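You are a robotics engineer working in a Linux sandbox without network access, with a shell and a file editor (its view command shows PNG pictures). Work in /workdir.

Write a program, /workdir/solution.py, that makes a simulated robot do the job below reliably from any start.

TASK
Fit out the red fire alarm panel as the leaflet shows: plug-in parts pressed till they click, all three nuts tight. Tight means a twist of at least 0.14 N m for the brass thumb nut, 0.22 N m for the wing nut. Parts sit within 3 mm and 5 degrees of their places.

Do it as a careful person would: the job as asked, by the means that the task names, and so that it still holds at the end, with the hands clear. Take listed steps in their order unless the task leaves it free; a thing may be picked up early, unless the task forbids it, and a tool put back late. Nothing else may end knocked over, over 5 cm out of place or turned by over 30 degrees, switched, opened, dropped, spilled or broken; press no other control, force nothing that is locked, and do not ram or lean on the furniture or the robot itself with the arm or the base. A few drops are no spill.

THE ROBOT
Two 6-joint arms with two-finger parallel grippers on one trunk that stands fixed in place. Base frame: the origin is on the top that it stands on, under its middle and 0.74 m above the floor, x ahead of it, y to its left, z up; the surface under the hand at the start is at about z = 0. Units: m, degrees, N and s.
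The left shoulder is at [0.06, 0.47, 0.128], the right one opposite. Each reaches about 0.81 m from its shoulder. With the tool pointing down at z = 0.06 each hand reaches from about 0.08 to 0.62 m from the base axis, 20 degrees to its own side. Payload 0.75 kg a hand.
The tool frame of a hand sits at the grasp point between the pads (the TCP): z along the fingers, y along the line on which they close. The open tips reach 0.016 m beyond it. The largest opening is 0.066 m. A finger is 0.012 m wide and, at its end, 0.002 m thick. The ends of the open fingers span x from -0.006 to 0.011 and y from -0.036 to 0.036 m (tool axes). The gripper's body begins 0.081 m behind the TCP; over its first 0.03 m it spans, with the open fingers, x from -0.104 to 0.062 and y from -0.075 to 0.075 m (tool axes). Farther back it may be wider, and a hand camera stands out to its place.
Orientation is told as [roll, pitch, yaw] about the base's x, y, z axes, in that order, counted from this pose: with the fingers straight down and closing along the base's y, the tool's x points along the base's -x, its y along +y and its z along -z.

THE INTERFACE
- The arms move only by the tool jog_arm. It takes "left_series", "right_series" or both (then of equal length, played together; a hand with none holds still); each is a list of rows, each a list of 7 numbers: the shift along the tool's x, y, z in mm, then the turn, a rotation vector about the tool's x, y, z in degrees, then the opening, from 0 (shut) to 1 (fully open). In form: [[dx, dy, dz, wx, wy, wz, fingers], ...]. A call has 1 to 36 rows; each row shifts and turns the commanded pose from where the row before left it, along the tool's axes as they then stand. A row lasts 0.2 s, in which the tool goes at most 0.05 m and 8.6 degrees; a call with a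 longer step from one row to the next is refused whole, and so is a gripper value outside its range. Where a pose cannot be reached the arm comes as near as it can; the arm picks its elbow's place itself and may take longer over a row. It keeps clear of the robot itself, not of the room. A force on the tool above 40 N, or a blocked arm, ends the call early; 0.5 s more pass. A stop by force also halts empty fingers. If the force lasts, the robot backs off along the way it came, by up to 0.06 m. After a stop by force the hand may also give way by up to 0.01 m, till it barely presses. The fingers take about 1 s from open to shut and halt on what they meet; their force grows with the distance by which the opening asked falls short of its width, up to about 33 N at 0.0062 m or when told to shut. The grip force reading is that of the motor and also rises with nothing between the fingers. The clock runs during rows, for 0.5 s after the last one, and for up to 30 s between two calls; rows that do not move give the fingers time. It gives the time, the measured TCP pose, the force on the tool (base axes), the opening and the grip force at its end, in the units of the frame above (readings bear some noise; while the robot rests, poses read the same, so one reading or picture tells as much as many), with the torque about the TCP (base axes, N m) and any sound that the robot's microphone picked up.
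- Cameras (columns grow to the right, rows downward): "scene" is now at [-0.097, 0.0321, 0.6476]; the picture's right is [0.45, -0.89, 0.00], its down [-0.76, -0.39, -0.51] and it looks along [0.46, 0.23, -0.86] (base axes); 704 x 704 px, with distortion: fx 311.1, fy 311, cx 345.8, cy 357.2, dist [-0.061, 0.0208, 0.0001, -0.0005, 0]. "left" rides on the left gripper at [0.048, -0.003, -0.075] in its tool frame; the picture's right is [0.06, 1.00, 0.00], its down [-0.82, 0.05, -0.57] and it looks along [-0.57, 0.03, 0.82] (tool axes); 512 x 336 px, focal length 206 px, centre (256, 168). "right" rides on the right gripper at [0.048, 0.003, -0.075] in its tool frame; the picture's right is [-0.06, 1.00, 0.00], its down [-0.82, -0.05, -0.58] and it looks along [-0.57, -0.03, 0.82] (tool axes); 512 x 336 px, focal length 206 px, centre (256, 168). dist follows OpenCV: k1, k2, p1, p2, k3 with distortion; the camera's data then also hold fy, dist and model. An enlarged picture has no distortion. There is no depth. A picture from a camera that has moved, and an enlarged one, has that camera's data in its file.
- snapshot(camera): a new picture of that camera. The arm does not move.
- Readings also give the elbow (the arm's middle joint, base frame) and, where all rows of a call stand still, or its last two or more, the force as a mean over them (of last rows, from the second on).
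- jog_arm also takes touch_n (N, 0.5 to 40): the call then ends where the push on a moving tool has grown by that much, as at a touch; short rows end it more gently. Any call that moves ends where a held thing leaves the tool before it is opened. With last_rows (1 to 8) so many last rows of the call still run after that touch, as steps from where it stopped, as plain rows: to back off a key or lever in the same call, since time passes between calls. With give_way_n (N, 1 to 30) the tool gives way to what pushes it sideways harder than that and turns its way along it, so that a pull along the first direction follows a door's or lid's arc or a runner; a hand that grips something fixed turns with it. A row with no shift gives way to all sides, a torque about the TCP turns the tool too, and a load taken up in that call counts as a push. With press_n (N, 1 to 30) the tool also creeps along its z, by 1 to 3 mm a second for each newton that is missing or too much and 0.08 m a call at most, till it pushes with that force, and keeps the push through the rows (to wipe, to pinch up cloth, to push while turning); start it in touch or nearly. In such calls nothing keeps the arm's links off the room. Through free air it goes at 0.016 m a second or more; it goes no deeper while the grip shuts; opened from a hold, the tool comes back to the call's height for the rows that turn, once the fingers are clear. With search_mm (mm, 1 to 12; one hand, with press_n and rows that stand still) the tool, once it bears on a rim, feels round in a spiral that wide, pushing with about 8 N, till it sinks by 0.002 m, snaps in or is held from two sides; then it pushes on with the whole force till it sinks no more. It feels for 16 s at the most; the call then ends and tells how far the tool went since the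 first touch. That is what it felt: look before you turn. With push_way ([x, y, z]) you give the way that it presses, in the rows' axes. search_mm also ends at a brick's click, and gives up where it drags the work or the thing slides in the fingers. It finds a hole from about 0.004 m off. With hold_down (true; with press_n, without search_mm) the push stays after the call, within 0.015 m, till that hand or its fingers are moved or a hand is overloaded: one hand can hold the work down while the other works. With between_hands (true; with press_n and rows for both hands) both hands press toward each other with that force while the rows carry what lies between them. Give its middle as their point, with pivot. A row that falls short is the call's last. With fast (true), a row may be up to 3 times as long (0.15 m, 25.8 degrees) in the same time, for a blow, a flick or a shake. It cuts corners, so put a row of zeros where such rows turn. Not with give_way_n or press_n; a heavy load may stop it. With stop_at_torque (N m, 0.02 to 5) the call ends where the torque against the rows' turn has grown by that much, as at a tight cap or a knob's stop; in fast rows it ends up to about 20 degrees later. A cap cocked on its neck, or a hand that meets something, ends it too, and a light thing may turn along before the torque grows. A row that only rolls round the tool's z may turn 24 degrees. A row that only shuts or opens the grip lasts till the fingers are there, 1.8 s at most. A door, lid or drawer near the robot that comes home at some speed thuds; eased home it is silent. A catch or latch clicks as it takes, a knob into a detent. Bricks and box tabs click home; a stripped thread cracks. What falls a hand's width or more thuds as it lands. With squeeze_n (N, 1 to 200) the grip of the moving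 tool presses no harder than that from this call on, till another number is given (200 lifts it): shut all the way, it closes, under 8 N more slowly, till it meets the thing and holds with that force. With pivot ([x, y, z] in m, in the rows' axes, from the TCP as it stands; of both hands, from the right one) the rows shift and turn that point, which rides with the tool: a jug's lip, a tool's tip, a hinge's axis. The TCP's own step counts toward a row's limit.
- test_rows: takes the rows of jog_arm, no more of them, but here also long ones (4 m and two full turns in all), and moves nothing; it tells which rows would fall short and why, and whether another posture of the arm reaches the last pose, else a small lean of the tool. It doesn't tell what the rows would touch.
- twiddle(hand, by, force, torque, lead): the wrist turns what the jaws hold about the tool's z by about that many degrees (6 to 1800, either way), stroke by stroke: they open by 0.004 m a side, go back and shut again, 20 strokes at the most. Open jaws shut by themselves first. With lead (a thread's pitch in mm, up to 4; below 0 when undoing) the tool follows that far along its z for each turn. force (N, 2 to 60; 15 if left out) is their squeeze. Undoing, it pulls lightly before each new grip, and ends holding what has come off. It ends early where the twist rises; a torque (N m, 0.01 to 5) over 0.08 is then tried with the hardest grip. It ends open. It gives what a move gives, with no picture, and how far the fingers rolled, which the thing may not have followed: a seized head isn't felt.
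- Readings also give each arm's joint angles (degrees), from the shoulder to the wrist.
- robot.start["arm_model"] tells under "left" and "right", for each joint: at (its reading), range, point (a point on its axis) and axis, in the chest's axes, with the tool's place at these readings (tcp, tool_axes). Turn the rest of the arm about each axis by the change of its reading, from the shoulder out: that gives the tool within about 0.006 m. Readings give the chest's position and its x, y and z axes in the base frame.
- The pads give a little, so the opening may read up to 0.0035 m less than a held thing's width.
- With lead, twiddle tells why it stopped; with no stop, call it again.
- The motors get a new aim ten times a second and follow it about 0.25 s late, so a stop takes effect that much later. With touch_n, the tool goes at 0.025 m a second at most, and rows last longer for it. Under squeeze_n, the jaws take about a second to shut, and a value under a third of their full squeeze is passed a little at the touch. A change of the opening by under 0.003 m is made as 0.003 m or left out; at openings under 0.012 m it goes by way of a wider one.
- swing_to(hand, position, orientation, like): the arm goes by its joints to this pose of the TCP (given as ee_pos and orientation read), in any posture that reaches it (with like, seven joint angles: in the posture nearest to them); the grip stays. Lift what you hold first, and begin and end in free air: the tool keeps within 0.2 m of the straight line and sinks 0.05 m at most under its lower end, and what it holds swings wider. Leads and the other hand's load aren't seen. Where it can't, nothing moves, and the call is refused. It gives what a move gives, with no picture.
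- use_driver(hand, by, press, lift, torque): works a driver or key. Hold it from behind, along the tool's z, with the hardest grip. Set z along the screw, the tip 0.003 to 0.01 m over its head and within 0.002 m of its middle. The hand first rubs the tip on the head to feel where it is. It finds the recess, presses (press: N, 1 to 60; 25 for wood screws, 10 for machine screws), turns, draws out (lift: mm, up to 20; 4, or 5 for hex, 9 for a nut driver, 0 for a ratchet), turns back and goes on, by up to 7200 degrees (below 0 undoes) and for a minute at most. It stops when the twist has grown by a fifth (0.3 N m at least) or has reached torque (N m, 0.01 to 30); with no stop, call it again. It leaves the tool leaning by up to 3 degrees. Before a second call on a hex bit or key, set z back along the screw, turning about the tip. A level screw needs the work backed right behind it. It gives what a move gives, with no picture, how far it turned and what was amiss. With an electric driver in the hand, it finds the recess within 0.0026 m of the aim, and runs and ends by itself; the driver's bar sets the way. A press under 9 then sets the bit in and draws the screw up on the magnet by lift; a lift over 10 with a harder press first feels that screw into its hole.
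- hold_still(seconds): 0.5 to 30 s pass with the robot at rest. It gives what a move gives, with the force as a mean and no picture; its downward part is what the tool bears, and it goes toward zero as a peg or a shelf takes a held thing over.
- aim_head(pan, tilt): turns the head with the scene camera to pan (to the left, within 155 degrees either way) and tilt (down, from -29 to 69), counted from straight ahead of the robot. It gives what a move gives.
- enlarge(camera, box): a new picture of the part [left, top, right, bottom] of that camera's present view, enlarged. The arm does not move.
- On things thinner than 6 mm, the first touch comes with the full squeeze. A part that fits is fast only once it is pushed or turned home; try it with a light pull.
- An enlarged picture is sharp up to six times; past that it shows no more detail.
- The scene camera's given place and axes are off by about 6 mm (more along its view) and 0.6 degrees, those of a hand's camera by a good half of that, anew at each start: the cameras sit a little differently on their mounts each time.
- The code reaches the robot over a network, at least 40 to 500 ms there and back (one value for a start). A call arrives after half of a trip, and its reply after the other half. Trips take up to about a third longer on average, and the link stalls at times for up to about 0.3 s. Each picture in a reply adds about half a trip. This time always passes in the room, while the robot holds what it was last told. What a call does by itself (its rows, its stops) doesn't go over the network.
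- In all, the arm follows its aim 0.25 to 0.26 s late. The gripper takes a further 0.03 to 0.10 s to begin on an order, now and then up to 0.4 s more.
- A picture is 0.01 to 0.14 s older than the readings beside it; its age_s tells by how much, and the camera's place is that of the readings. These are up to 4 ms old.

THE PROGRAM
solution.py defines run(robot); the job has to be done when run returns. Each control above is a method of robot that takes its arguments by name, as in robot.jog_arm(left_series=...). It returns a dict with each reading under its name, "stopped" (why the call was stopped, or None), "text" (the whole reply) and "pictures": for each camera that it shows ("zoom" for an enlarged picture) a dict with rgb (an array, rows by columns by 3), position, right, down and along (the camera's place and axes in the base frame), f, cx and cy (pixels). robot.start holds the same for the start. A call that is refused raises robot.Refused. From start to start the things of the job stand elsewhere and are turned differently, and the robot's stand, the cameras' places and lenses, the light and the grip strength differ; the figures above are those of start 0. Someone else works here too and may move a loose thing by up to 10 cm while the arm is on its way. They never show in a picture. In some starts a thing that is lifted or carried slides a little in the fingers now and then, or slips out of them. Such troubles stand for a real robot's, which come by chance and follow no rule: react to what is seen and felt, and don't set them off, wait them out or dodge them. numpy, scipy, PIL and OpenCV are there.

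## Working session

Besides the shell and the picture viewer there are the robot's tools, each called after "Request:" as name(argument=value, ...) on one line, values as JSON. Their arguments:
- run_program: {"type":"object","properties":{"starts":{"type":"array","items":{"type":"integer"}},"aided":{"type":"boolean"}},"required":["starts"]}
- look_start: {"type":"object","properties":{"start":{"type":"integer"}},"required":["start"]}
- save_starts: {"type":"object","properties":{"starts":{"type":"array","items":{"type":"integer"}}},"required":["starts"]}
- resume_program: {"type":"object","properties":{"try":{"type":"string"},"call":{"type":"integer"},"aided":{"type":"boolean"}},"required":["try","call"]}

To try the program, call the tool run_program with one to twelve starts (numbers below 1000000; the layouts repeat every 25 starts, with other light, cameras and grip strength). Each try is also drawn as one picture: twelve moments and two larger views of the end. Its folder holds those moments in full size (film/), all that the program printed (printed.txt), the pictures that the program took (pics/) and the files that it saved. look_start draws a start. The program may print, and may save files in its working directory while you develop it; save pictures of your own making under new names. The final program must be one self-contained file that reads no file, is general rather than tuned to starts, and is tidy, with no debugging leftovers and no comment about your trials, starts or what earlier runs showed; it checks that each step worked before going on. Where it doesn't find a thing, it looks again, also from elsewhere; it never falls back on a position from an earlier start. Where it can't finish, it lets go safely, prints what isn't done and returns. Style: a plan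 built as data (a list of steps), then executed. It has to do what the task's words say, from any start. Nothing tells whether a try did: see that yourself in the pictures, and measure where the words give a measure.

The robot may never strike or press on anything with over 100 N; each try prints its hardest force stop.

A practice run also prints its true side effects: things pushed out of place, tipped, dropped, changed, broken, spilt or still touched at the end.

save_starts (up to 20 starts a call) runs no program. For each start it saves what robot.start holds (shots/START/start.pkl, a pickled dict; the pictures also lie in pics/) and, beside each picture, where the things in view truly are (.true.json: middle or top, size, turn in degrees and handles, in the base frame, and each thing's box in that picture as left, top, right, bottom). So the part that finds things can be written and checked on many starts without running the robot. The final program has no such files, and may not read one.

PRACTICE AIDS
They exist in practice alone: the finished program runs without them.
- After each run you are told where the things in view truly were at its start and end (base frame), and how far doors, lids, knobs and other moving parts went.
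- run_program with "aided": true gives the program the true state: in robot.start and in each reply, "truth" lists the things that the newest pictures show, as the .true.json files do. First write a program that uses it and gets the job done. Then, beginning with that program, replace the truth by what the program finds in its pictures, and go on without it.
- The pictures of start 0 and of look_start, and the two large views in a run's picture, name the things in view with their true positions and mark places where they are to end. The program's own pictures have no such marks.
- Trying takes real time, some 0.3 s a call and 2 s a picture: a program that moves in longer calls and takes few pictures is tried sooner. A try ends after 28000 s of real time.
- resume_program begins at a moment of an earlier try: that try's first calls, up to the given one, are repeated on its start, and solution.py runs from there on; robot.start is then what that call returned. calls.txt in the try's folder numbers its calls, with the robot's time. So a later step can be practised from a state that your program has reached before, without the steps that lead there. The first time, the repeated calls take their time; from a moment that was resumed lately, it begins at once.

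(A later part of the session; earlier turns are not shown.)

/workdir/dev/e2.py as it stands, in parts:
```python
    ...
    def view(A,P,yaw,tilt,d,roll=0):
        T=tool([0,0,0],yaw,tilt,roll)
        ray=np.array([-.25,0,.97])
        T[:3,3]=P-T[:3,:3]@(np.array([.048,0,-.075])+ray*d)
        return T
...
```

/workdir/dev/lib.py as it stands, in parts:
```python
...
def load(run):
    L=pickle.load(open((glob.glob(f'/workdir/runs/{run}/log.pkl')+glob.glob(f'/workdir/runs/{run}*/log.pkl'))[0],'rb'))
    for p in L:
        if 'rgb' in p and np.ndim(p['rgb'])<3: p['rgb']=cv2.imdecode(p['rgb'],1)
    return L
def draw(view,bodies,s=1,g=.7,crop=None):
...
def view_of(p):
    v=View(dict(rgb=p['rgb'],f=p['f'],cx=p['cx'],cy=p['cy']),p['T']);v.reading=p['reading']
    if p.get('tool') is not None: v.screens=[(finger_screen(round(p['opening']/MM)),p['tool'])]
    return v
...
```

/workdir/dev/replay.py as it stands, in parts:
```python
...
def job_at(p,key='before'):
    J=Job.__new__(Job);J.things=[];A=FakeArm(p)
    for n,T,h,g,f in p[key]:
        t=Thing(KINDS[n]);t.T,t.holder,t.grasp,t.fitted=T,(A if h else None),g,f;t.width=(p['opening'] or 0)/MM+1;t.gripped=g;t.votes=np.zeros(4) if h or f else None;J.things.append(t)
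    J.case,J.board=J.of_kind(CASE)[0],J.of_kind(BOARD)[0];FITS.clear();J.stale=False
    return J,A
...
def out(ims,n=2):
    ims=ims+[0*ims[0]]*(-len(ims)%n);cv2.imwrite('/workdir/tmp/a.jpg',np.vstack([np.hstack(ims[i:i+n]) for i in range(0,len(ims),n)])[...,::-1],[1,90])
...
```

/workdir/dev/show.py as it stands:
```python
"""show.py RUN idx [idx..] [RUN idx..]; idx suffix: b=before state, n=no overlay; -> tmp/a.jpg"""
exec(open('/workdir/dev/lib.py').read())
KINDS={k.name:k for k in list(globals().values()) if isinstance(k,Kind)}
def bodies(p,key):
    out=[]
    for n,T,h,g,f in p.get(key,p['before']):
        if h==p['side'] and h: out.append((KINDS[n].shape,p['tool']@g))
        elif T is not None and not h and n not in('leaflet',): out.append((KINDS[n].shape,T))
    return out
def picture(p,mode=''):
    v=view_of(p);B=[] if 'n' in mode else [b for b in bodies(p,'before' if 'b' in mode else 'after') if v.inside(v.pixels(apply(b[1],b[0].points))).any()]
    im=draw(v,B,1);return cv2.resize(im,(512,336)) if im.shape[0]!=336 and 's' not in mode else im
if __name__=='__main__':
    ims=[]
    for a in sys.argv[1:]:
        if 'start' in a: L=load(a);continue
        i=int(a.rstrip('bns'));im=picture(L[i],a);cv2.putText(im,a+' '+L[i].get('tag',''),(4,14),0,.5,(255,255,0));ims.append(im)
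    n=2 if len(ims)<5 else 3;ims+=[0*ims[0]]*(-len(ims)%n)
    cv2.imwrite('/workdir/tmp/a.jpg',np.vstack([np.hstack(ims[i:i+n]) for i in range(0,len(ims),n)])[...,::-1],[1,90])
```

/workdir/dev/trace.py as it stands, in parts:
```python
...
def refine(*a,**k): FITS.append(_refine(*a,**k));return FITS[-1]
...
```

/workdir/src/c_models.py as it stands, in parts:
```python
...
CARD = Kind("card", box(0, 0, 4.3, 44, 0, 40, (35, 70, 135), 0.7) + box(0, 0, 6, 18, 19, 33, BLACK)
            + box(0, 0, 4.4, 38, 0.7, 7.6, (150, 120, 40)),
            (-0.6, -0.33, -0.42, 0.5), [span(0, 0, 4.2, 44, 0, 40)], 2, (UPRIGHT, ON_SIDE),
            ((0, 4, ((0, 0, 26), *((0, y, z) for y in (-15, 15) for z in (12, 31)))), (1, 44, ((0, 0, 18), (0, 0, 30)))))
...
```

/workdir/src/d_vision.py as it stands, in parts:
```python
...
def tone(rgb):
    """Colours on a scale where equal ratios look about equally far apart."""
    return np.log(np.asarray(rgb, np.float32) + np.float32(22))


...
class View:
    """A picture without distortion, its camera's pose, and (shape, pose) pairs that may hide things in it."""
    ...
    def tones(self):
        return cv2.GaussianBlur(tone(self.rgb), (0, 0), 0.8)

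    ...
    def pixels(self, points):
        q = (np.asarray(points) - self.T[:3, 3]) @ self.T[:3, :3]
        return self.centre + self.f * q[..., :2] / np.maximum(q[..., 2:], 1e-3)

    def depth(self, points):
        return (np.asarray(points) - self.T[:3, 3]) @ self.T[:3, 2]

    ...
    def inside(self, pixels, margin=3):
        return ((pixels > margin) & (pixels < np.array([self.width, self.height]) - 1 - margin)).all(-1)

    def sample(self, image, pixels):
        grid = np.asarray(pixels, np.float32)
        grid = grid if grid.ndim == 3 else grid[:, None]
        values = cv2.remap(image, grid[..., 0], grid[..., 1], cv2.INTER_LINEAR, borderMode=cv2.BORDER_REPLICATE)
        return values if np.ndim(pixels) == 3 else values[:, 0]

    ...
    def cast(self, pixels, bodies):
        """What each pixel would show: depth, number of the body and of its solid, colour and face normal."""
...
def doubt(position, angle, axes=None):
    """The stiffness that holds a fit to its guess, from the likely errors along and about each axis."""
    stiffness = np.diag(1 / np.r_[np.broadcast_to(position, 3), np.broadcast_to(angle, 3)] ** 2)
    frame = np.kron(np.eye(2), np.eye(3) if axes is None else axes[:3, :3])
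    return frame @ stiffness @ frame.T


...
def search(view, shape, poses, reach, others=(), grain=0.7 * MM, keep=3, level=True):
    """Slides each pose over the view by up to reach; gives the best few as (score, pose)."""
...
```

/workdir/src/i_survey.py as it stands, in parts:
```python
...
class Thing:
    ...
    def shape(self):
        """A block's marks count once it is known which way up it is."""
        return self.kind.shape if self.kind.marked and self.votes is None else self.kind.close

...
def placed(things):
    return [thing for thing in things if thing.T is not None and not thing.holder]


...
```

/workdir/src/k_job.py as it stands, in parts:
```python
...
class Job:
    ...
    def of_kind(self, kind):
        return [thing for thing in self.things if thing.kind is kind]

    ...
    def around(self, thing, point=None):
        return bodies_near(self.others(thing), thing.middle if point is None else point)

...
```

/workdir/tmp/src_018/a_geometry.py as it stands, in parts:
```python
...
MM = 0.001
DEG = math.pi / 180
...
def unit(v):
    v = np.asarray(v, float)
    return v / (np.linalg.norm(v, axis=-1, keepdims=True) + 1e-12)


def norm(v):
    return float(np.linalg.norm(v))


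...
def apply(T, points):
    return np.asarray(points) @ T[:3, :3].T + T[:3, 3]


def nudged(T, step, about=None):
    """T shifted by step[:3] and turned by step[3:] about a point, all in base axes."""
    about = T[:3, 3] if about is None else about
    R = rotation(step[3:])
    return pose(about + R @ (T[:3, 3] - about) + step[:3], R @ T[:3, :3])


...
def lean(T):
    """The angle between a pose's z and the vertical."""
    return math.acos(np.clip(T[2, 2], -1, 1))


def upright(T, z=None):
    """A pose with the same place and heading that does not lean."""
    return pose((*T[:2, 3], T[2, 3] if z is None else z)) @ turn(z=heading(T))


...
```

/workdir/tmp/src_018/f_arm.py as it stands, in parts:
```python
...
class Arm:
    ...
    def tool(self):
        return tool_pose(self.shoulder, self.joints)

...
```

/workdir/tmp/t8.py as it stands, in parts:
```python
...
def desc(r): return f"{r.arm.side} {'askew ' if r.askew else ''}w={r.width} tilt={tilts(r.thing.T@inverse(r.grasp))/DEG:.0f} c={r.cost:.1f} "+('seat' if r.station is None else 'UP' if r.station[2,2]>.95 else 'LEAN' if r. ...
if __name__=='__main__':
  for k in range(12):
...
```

View /workdir/tmp/a.jpg

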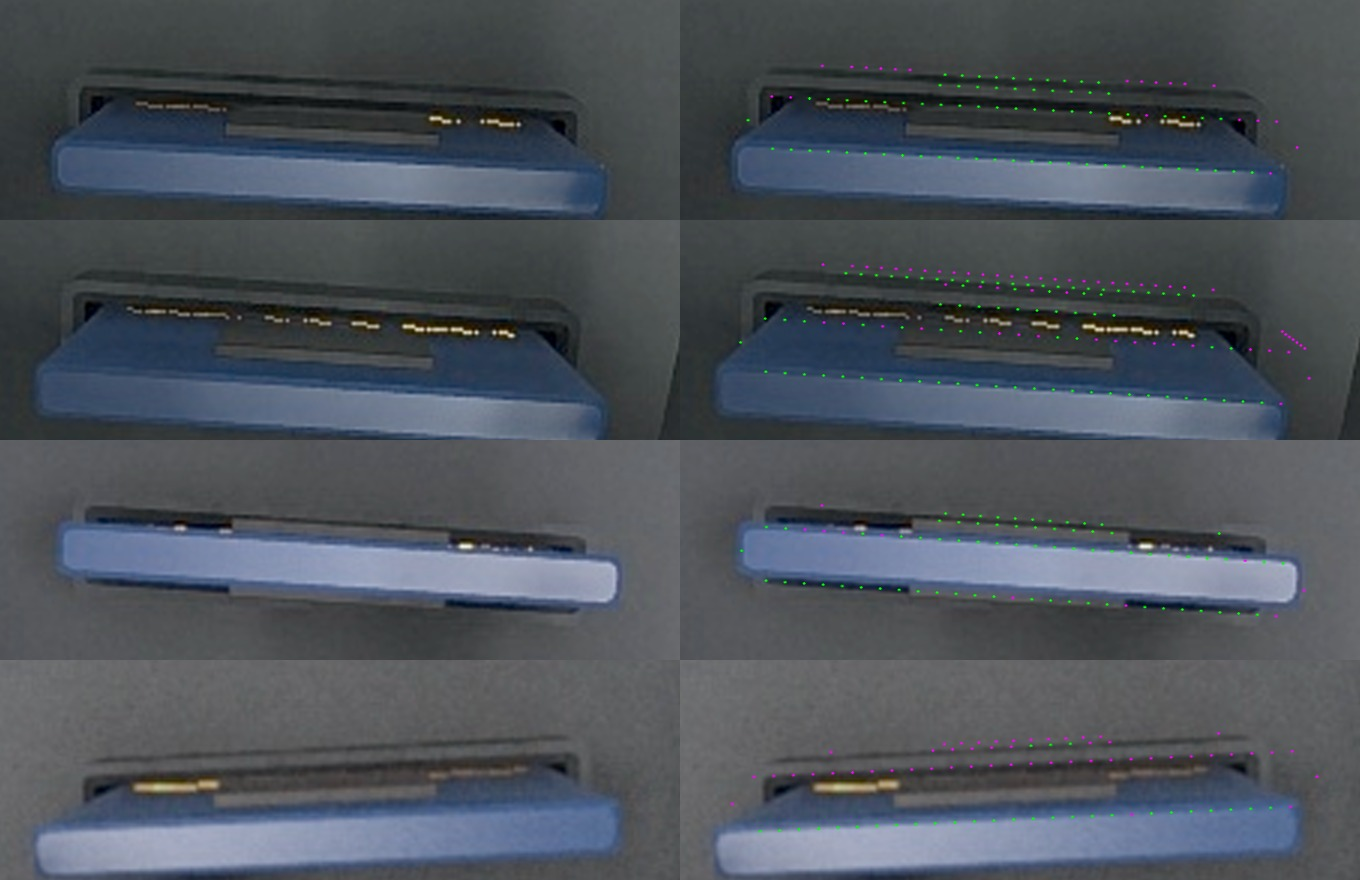

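```bash
cd /workdir; sed -n 768,787p runs/019_start8/trace.txt | cut -c1-150; python3 dev/show.py 019_start8 138 139 139n 140 141n 143n; cat src/b_solids.py | sed -n 1,100p
```

```text
   1002s l n=3 d=[ 0.3 -0.8 -9.2] err=[ 0.6 -0.2  0.2 -0.1 -0.1 -0.1] F=[-4.8  8.7 -0.3]   
  held #139 [0.69] [ 1.4  0.5 -0.2  1.6  1.6  0.7] o=42.9
  panel #139 [(0.7, 1325)] [-0.2 -0.1 -0.1 -0.2 -0.   0. ]
   1003s l n=1 d=[-2.6 -0.5 -2.1] err=[ 0.4 -0.6  0.4 -0.   0.1  0.1] F=[ 8.2 -9.9 -1.2]   
   1004s l n=1 d=[-0.4 -0.4 -0.9] err=[-0.  -1.1  1.5 -0.3 -0.1  0. ] F=[ 7.  -8.3 -0.5]   
   1005s l n=1 d=[-0.2  0.7 -2.3] err=[-0.1 -0.7 -0.  -0.2  0.  -0.1] F=[ 5.8 -9.7  0.1]   
   1006s l n=1 d=[-0.6  0.4 -0.7] err=[-0.7 -0.4 -0.1 -0.   0.1 -0.1] F=[  6.  -10.7   0.2]   
   1007s l n=1 d=[ 0.3  0.2 -0.1] err=[-0.4 -0.2 -0.1 -0.1  0.1  0. ] F=[ 5.3 -9.4 -0.9]   
   1007s l n=1 d=[1.2 0.9 0.2] err=[ 0.9  0.7  0.1  0.2 -0.2  0. ] F=[ 6.5 -7.9 -1. ]   
   1008s l n=1 d=[-1.9 -1.1 -0.4] err=[-1.  -0.4 -0.2 -0.1  0.   0.2] F=[ 5.6 -7.1 -3. ]   
   1009s l n=1 d=[ 0.5  0.5 -0.3] err=[-0.6 -0.  -0.2  0.1  0.1 -0. ] F=[  6.  -10.2   0.2]   
   1010s l n=1 d=[ 0.1  0.3 -0.3] err=[-0.6  0.2 -0.2  0.   0.  -0. ] F=[  6.3 -10.7   0.7]   
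   1010s l n=1 d=[ 0.4  0.1 -0.2] err=[-0.1  0.2 -0.1  0.1 -0.   0.1] F=[  5.4 -10.9   0.1]   
   1011s l n=1 d=[ 1.2  0.9 -2.7] err=[ 0.7  1.7 -0.  -0.3 -0.2  0.1] F=[-4.5  4.8  1.5]   
   1012s l n=1 d=[-1.   0.6 -3.7] err=[-1.   0.6 -1.2  0.1  0.3  0. ] F=[-0.1 -2.2  6.2] push=2  
   1014s l n=1 d=[-1.1  1.8 -3.4] err=[-1.1  1.8 -0.9  0.1  0.  -0.1] F=[-0.1 -2.   7.5] push=2  
   1015s l n=1 d=[ 0.2 -0.1 -0.6] err=[ 0.2 -0.1  1.9 -0.2 -0.  -0.4] F=[ 1.9 -4.1 20.2] push=2  
   1016s l n=1 d=[ 0.1  0.1 -0.2] err=[ 0.1  0.1  2.3 -0.   0.  -0.1] F=[ 0.5 -3.2 21. ] push=2  
  held #140 [0.58] [-0.5  0.1 -0.8 -0.3 -1.1 -0.4] o=42.9
  entered h 0.6 tilt 15
# ---------------------------------------------------------------------------
# Shapes: every thing is a set of convex solids, written down in millimetres.
# ---------------------------------------------------------------------------

MOST_FACES = 26


class Solid:
    """The convex body between two polygons with matching corners; its colour may be a pair (sides, top)."""

    def __init__(self, first, second, colour, bevel=0.0, rims=(True, True), sides=True):
        a, b = np.array(first, float) * MM, np.array(second, float) * MM
        self.corners = np.vstack([a, b])
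        self.bevel = bevel * MM
        a2, b2 = np.roll(a, -1, 0), np.roll(b, -1, 0)
        normals = unit(np.vstack([np.cross(b2 - a, b - a2), np.cross(a, a2).sum(0), np.cross(b, b2).sum(0)]))
        middles = np.vstack([(a + a2 + b + b2) / 4, a.mean(0), b.mean(0)])
        normals *= np.sign(((middles - self.corners.mean(0)) * normals).sum(1))[:, None]
        self.planes = np.c_[normals, -(normals * middles).sum(1)]
        sides_colour, top_colour = np.broadcast_to(colour, (2, 3))
        self.colours = np.where(normals[:, 2:] > 0.9, top_colour, sides_colour)
        self.edges = []
        for i in range(len(a)):
            if rims[0]:
                self.edges.append((a[i], a2[i], normals[i], normals[-2]))
            if rims[1]:
                self.edges.append((b[i], b2[i], normals[i], normals[-1]))
            if sides is True or (sides and i in sides):
                self.edges.append((a[i], b[i], normals[i], normals[(i - 1) % len(a)]))


def oblong(x, y, length, width, z):
    return [(x + i * length / 2, y + j * width / 2, z) for i, j in ((-1, -1), (1, -1), (1, 1), (-1, 1))]


def circle(x, y, diameter, z, corners=24, start=0.0):
    angles = start + np.arange(corners) * 2 * math.pi / corners
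    return [(x + diameter / 2 * math.cos(a), y + diameter / 2 * math.sin(a), z) for a in angles]


def box(x, y, length, width, low, high, colour, bevel=0.0, **edges):
    return [Solid(oblong(x, y, length, width, low), oblong(x, y, length, width, high), colour, bevel, **edges)]


def rod(x, y, diameter, low, high, colour, tip=None, corners=24, start=0.0, bevel=0.0, **edges):
    return [Solid(circle(x, y, diameter, low, corners, start), circle(x, y, tip or diameter, high, corners, start),
                  colour, bevel, **edges)]


def walls(outline, profile, colour, bevel=0.0, sides=True):
    """A closed wall: outline(inset, z) gives its corners, profile its cross-section as (inset, z)."""
    rings = np.array([outline(inset, z) for inset, z in profile])
    return [Solid(rings[:, i - 1], rings[:, i], colour, bevel, (False, False), sides) for i in range(rings.shape[1])]


def rim_profile(low, high, wall, lead):
    inner = [(wall - lead, high), (wall, high - 1.3 * lead)] if lead else [(wall, high)]
    return [(0, low), (0, high), *inner, (wall, low)]


def collar(x, y, length, width, low, high, wall, colour, lead=0.0, **edges):
    """An oblong wall of the given outer size; lead is the width of the slope that leads into it."""
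    return walls(lambda inset, z: oblong(x, y, length - 2 * inset, width - 2 * inset, z),
                 rim_profile(low, high, wall, lead), colour, **edges)


def ring(x, y, diameter, low, high, wall, colour, lead=0.0, corners=20, **edges):
    return walls(lambda inset, z: circle(x, y, diameter - 2 * inset, z, corners),
                 rim_profile(low, high, wall, lead), colour, **edges)


class Shape:
    """Solids, with points along their edges for matching against pictures."""

    def __init__(self, solids, spacing=2.0):
        self.solids = solids
        self.planes = np.tile([0.0, 0.0, 0.0, -1.0], (len(solids), MOST_FACES, 1))
        self.colours = np.zeros((len(solids), MOST_FACES, 3))
        for i, solid in enumerate(solids):
            self.planes[i, :len(solid.planes)] = solid.planes
            self.colours[i, :len(solid.planes)] = solid.colours
        self.low = np.array([s.corners.min(0) for s in solids])
        self.high = np.array([s.corners.max(0) for s in solids])
        picks = np.array(list(itertools.product((0, 1), repeat=3)))
        self.boxes = np.where(picks[None], self.high[:, None], self.low[:, None])
        self.size = self.high.max(0) - self.low.min(0)
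        self.middle = (self.high.max(0) + self.low.min(0)) / 2
        rows = []
        for i, solid in enumerate(solids):
            for p, q, a, b in solid.edges:
                length = norm(q - p)
                trim = min(0.25, 1.2 * MM / length)
                count = max(1, int(length * (1 - 2 * trim) / (spacing * MM) + 0.37))
                for t in trim + (1 - 2 * trim) * (np.arange(count) + 0.5) / count:
                    rows.append([*(p + t * (q - p)), *((q - p) / length), *a, *b, solid.bevel, i])
        rows = np.array(rows).reshape(-1, 14)
        self.points, self.along, self.face_a, self.face_b = (rows[:, i:i + 3] for i in (0, 3, 6, 9))
        self.bevel, self.owner = rows[:, 12], rows[:, 13].astype(int)
```

View /workdir/tmp/a.jpg

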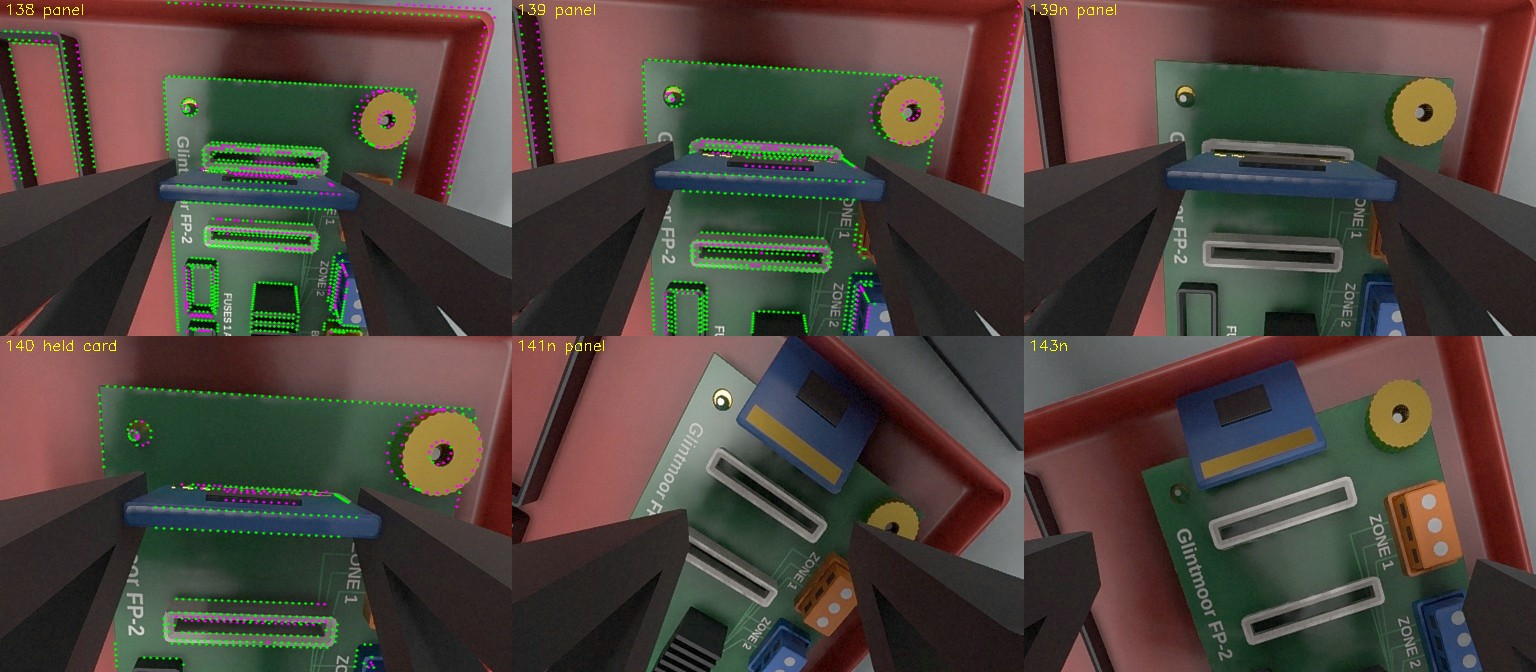

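```bash
cd /workdir; cat > tmp/cards.py <<'EOF'
exec(open('/workdir/dev/replay.py').read())
D=[]
for run in sorted(glob.glob('/workdir/runs/01[6-9]_start*')):
    if not os.path.exists(run+'/log.pkl'): continue
    tr=open(run+'/trace.txt').read()
    if 'route card' not in tr: continue
    L=pickle.load(open(run+'/log.pkl','rb'))
    for i,p in enumerate(L):
        if p['side']=='scene' or p['f']<300: continue
        held=[s for s in p['before'] if s[2]==p['side']]
        kind=None
        if held: kind='held' if held[0][0]=='card' else None
        else:
            v=View(dict(p,rgb=np.zeros((336,512,3))),p['T'])
            c=[(norm(v.pixels(apply(T,KINDS[n].middle))-v.centre)*0+norm(v.pixels(apply(T,KINDS[n].middle))-(256,168)),n) for n,T,h,g,f in p['before'] if T is not None and KINDS[n].grips and not h]
            if c and min(c)[1]=='card' and min(c)[0]<40: kind='sight'
        if kind: D.append(dict(p,run=os.path.basename(run),i=i,what=kind))
pickle.dump(D,open('tmp/cards.pkl','wb'));print(len(D),collections.Counter(d['what'] for d in D),collections.Counter(d['run'] for d in D))
EOF
python3 tmp/cards.py; grep -n "def view_of" -A4 dev/lib.py; grep -n "^class Kind" -A42 src/c_models.py
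```

```text
375 Counter({'sight': 201, 'held': 174}) Counter({'019_start8': 53, '019_start11': 33, '019_start7': 28, '019_start6': 22, '019_start3': 21, '017_start11': 20, '019_start1': 20, '018_start1': 19, '016_start3': 18, '017_start1': 18, '019_start4': 16, '019_start10': 15, '018_start7': 14, '019_start0': 14, '019_start2': 14, '019_start5': 14, '019_start9': 14, '017_start3': 12, '017_start7': 10})
74:def view_of(p):
75-    v=View(dict(rgb=p['rgb'],f=p['f'],cx=p['cx'],cy=p['cy']),p['T']);v.reading=p['reading']
76-    if p.get('tool') is not None: v.screens=[(finger_screen(round(p['opening']/MM)),p['tool'])]
77-    return v
78-def gam(im,g=.7): return (255*(im/255.)**g).astype('u1')
29:class Kind:
30-    """What all things of one sort share.
31-
32-    tint: brightness, red less green and green less blue, against the bench's, and how much the first may vary.
33-    hull: the boxes that it fills. turns: how many times it looks alike in a full turn about its z.
34-    rests: the ways it may lie, the usual one first. grips: (axis, width, spots) by which it may be held.
35-    marks: solids that tell the faces of a plain block apart. close: its solids for close views, if they differ."""
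36-
37-    def __init__(self, name, solids, tint, hull=None, turns=1, rests=(UPRIGHT,), grips=(), marks=(), close=(), spacing=1.5):
38-        self.name, self.tint, self.turns, self.rests, self.grips = name, np.array(tint), turns, rests, grips
39-        self.shape, self.marked = Shape(solids, spacing), bool(marks)
40-        self.close = Shape([*(close or solids), *marks], spacing) if marks or close else self.shape
41-        self.middle, self.size = self.shape.middle, self.shape.size
42-        self.hull = np.r_[self.middle, self.size / 2][None] if hull is None else spans(hull)
43-        self.likenesses = np.array([turn(z=2 * math.pi * i / turns) for i in range(turns)])
44-        self.corners = np.vstack([solid.corners for solid in solids])
45-
46-    def resting(self, axes, x, y, ground):
47-        """The pose with these axes whose middle is over a spot, and whose lowest corner is on the ground."""
48-        R = axes[:3, :3]
49-        return pose(np.r_[(x, y) - (R @ self.middle)[:2], ground - (self.corners @ R[2]).min()], R)
50-
51-
52-def finger_solids(opening, margin=0.0):
53-    solids = []
54-    for side in (-1, 1):
55-        def section(z, back, front, thick):
56-            inner = opening / 2 + 0.1 + (16 - z) * 0.095
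57-            corners = ((back - margin, -margin), (front + margin, -margin),
58-                       (front + margin, thick + margin), (back - margin, thick + margin))
59-            return [(x, side * (inner + y), z) for x, y in corners]
60-        tip, knee = section(16 + margin, -1, 9.1, 1.7), section(-34, -18.3, 19, 18.85)
61-        solids.append(Solid(tip, knee, BLACK, rims=(True, False), sides=(0, 2)))
62-        if margin:
63-            solids += [Solid(knee, section(-48, -22, 31, 22), BLACK),
64-                       Solid(section(-48, -22, 31, 22), section(-62, -24, 31, 22), BLACK)]
65-    return solids
66-
67-
68-@functools.lru_cache(maxsize=None)
69-def finger_screen(opening):
70-    return Shape(finger_solids(opening, 1.0), 50)
71-
```

```bash
cd /workdir; cat > tmp/dye.py <<'EOF'
exec(open('/workdir/dev/replay.py').read())
D=pickle.load(open('tmp/cards.pkl','rb'))
def dec(p): return dict(p,rgb=cv2.imdecode(p['rgb'],1))
def dyed(view,colour,full=0.3):
    hue = unit(tone(colour) - tone(colour).mean())
    chroma = view.tones - view.tones.mean(2, keepdims=True)
    grey = chroma[::4,::4][np.linalg.norm(chroma[::4,::4], axis=2) < 0.12]
    chroma = chroma - np.median(grey, axis=0)
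    along = chroma @ hue
    share = np.clip((along - np.linalg.norm(chroma - along[..., None] * hue, axis=2)-0.03) / full, 0, 1)
    rgb = 85 + share[..., None] * (np.array(colour) - 85)
    return View(dict(rgb=rgb.astype(np.uint8), f=view.f, cx=view.centre[0] + .5, cy=view.centre[1] + .5), view.T, view.screens)
if __name__=='__main__':
    rng=np.random.default_rng(int(sys.argv[1]));ims=[]
    for j in rng.choice(len(D),18,False):
        v=view_of(dec(D[j]));w=dyed(v,(35,70,135));s=np.s_[84:252,128:384]
        im=np.hstack([gam(v.rgb)[s],gam(w.rgb)[s]]).copy();cv2.putText(im,D[j]['run']+' %d'%D[j]['i'],(4,14),0,.45,(255,255,0));ims.append(im)
    out(ims,3)
EOF
python3 tmp/dye.py 0
```

```text
(no output)
```

View /workdir/tmp/a.jpg

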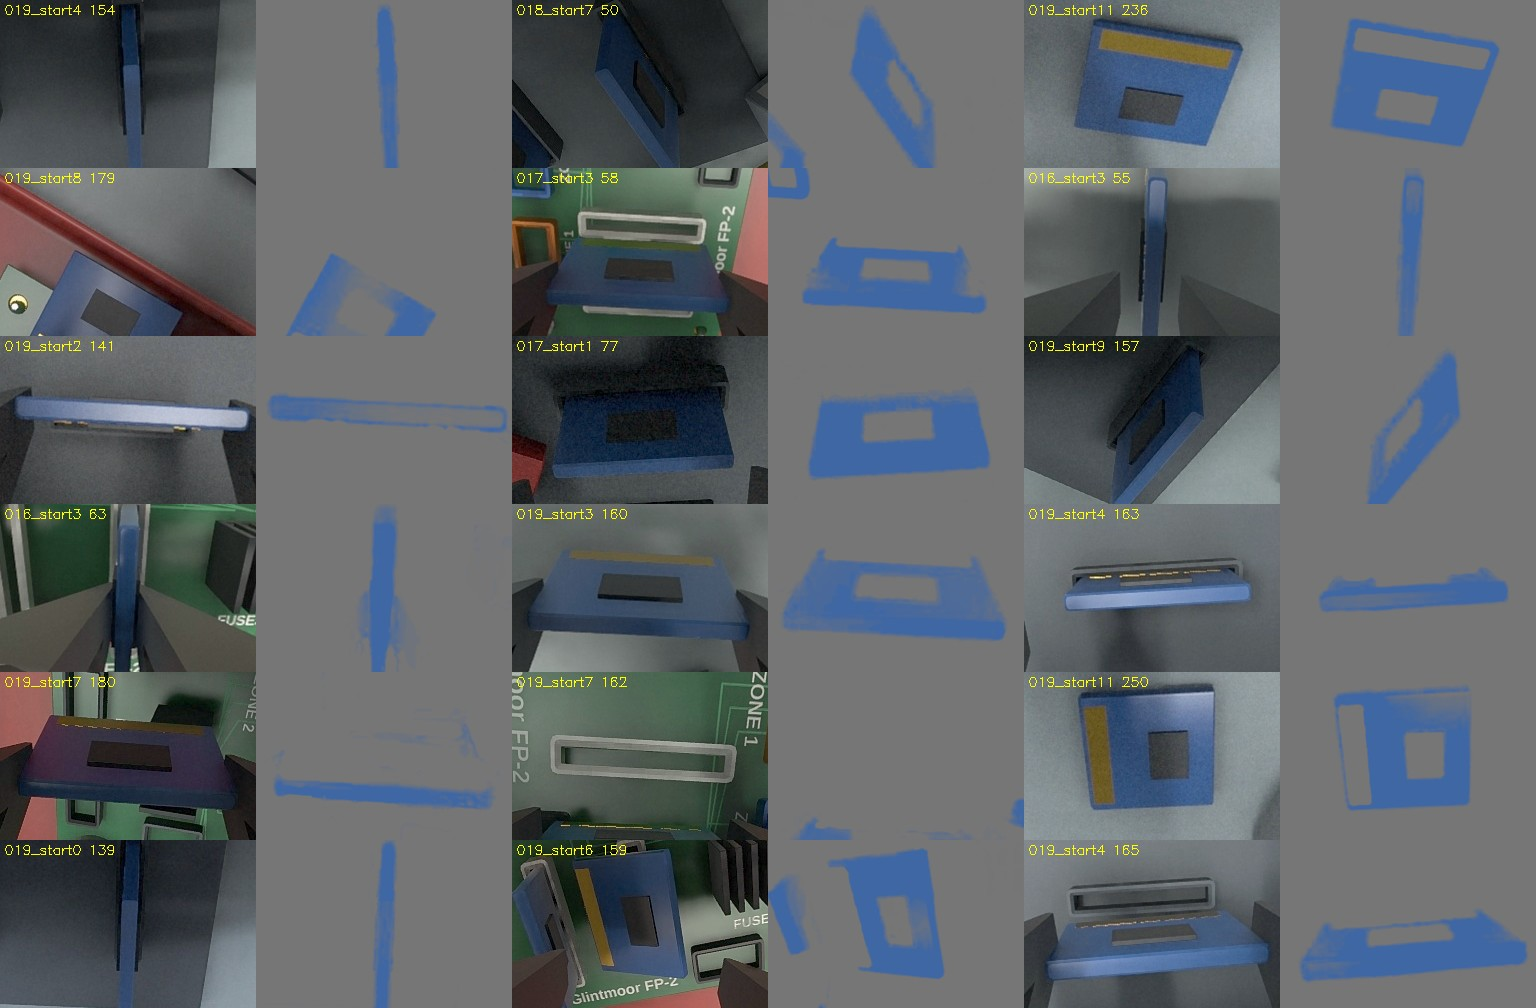

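```bash
cd /workdir; cat > tmp/dye2.py <<'EOF'
exec(open('/workdir/tmp/dye.py').read().split("if __name__")[0])
COL=(35,70,135)
def leak(w,shape,T,others):
    c=w.pixels(apply(T,shape.boxes.reshape(-1,3)));m=7*MM*w.f/w.depth(apply(T,shape.middle))
    px=np.stack(np.meshgrid(*np.linspace(c.min(0)-m,c.max(0)+m,60).T),-1).reshape(-1,2);px=px[w.inside(px)]
    if not len(px): return 1
    mask=np.zeros((w.height,w.width),np.uint8)
    cv2.fillConvexPoly(mask,cv2.convexHull(c.astype(np.int32)),1);own=w.sample(cv2.dilate(mask,np.ones((5,5))),px)>0
    _,which,_,col,_=w.cast(px,[*others,*w.screens])
    excused=(which>=len(others))|((which>=0)&(col[:,2]>1.5*col[:,0])&(col[:,2]>col[:,1]))
    dye=(w.sample(w.rgb[...,2].astype(np.float32),px)-85)/50
    return (dye@(~own&~excused)+3)/(dye@(own|~excused)+3)
def setup(p):
    J,A=job_at(p);v=view_of(p)
    t=next(t for t in J.things if t.holder) if p['what']=='held' else min(placed(J.of_kind(CARD)),key=lambda t:norm(v.pixels(t.middle)-v.centre))
    return J,A,v,t
def reference(p):
    J,A,v,t=setup(p);w=dyed(v,COL);T0=A.tool@t.grasp if t.holder else t.T
    if lean(T0)>.35 or (t.holder and A.opening<.03): return None
    others=J.around(t,T0[:3,3]);top=apply(T0,(0,0,.04))
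    if not t.holder: T0=upright(T0,.0055 if T0[2,3]>.002 else 0)
    else:
        T0=upright(T0,T0[2,3])
    poses=[nudged(T0,np.r_[0,0,0,T0[:3,1]*a*DEG],top) for a in ((0,-3,3,-6,6) if t.holder else (0,))]
    st=doubt((4*MM,1.5*MM if t.holder else 4*MM,2*MM),(1.5*DEG,3*DEG if t.holder else 1.5*DEG,3*DEG),T0);fits=[]
    for _,T in search(w,t.shape,poses,.012,others,.5*MM,6,level=True):
        T=refine([w],t.shape,T,st,others,(5,2.5)).T
        f=refine([v,w],t.shape,T,st,others,(2,1.3,.9));f.leak=leak(w,t.shape,f.T,others);fits.append(f)
    return max(fits,key=lambda f:f.score-f.leak,default=None)
if __name__=='__main__':
    R={};t0=time.time()
    for j,d in enumerate(D):
        f=reference(dec(d))
        if f: R[j]=(f.T,f.score,f.leak)
    pickle.dump(R,open('tmp/cardref.pkl','wb'));s=np.array([r[1:] for r in R.values()]);print(len(R),time.time()-t0,np.percentile(s,[0,5,25,50,75,95,100],axis=0))
    ims=[]
    for j in sorted(R,key=lambda j:R[j][1]-R[j][2])[:24]:
        v=view_of(dec(D[j]));im=draw(v,[(CARD.shape,R[j][0])],1)[70:266,96:416].copy();cv2.putText(im,f"{D[j]['run']} {D[j]['i']} {R[j][1]:.2f} {R[j][2]:.2f}",(4,14),0,.45,(255,255,0));ims.append(im)
    out(ims,4)
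EOF
python3 tmp/dye2.py; grep -n "^def upright" -A6 src/a_geometry.py; grep -n "^def lean" -A3 src/a_geometry.py; grep -n "^class Thing" -A48 src/*.py | cut -d- -f3- | cut -c1-170
```

```text
296 97.83920288085938 [[0.107 0.003]
 [0.267 0.003]
 [0.388 0.006]
 [0.46  0.009]
 [0.521 0.033]
 [0.615 0.272]
 [0.832 0.806]]
93:def upright(T, z=None):
94-    """A pose with the same place and heading that does not lean."""
95-    return pose((*T[:2, 3], T[2, 3] if z is None else z)) @ turn(z=heading(T))
96-
97-
98-def levelled(T):
99-    """A pose turned the least that makes one of its axes upright."""
88:def lean(T):
89-    """The angle between a pose's z and the vertical."""
90-    return math.acos(np.clip(T[2, 2], -1, 1))
91-
src/i_survey.py:12:class Thing:
    """One thing on the bench. T is its pose, or None while that is not known.

    While a hand holds it, grasp is its pose in the tool's frame, and gripped that pose as it was planned."""

    def __init__(self, kind):
        self.kind, self.T = kind, None
        self.votes, self.examined, self.fitted, self.wound, self.secured = None, False, False, False, False
        self.holder, self.grasp, self.gripped, self.width, self.askew = None, None, None, 0, False
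        self.last_seen, self.misses, self.failures = None, [], 0

    def doubt(self):
        """It was not seen where it should be: it is looked at once more if it had been examined, else sought."""
        if not self.examined:
            self.misses.append(self.middle)
            self.last_seen, self.T = self.T, None
        self.examined = False

    @property
    def shape(self):
        """A block's marks count once it is known which way up it is."""
        return self.kind.shape if self.kind.marked and self.votes is None else self.kind.close

    @property
    def middle(self):
        return apply(self.T, self.kind.middle)

    @property
    def body(self):
        return self.shape, self.T

    @property
    def blocks(self):
        return blocks(self.T, self.kind.hull)


def placed(things):
    return [thing for thing in things if thing.T is not None and not thing.holder]


def bodies_near(things, point, reach=0.07):
    return [t.body for t in placed(things) if norm(t.middle - point) < reach + norm(t.kind.size) / 2]


def ground_at(things, point):
    """The height of what a loose part at this spot would lie on."""
    levels = [0.0]
    for thing in placed(things):
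        if thing.kind in SUPPORTS and (np.abs(apply(inverse(thing.T), point)[:2]) < thing.kind.hull[0, 3:5]).all():
```

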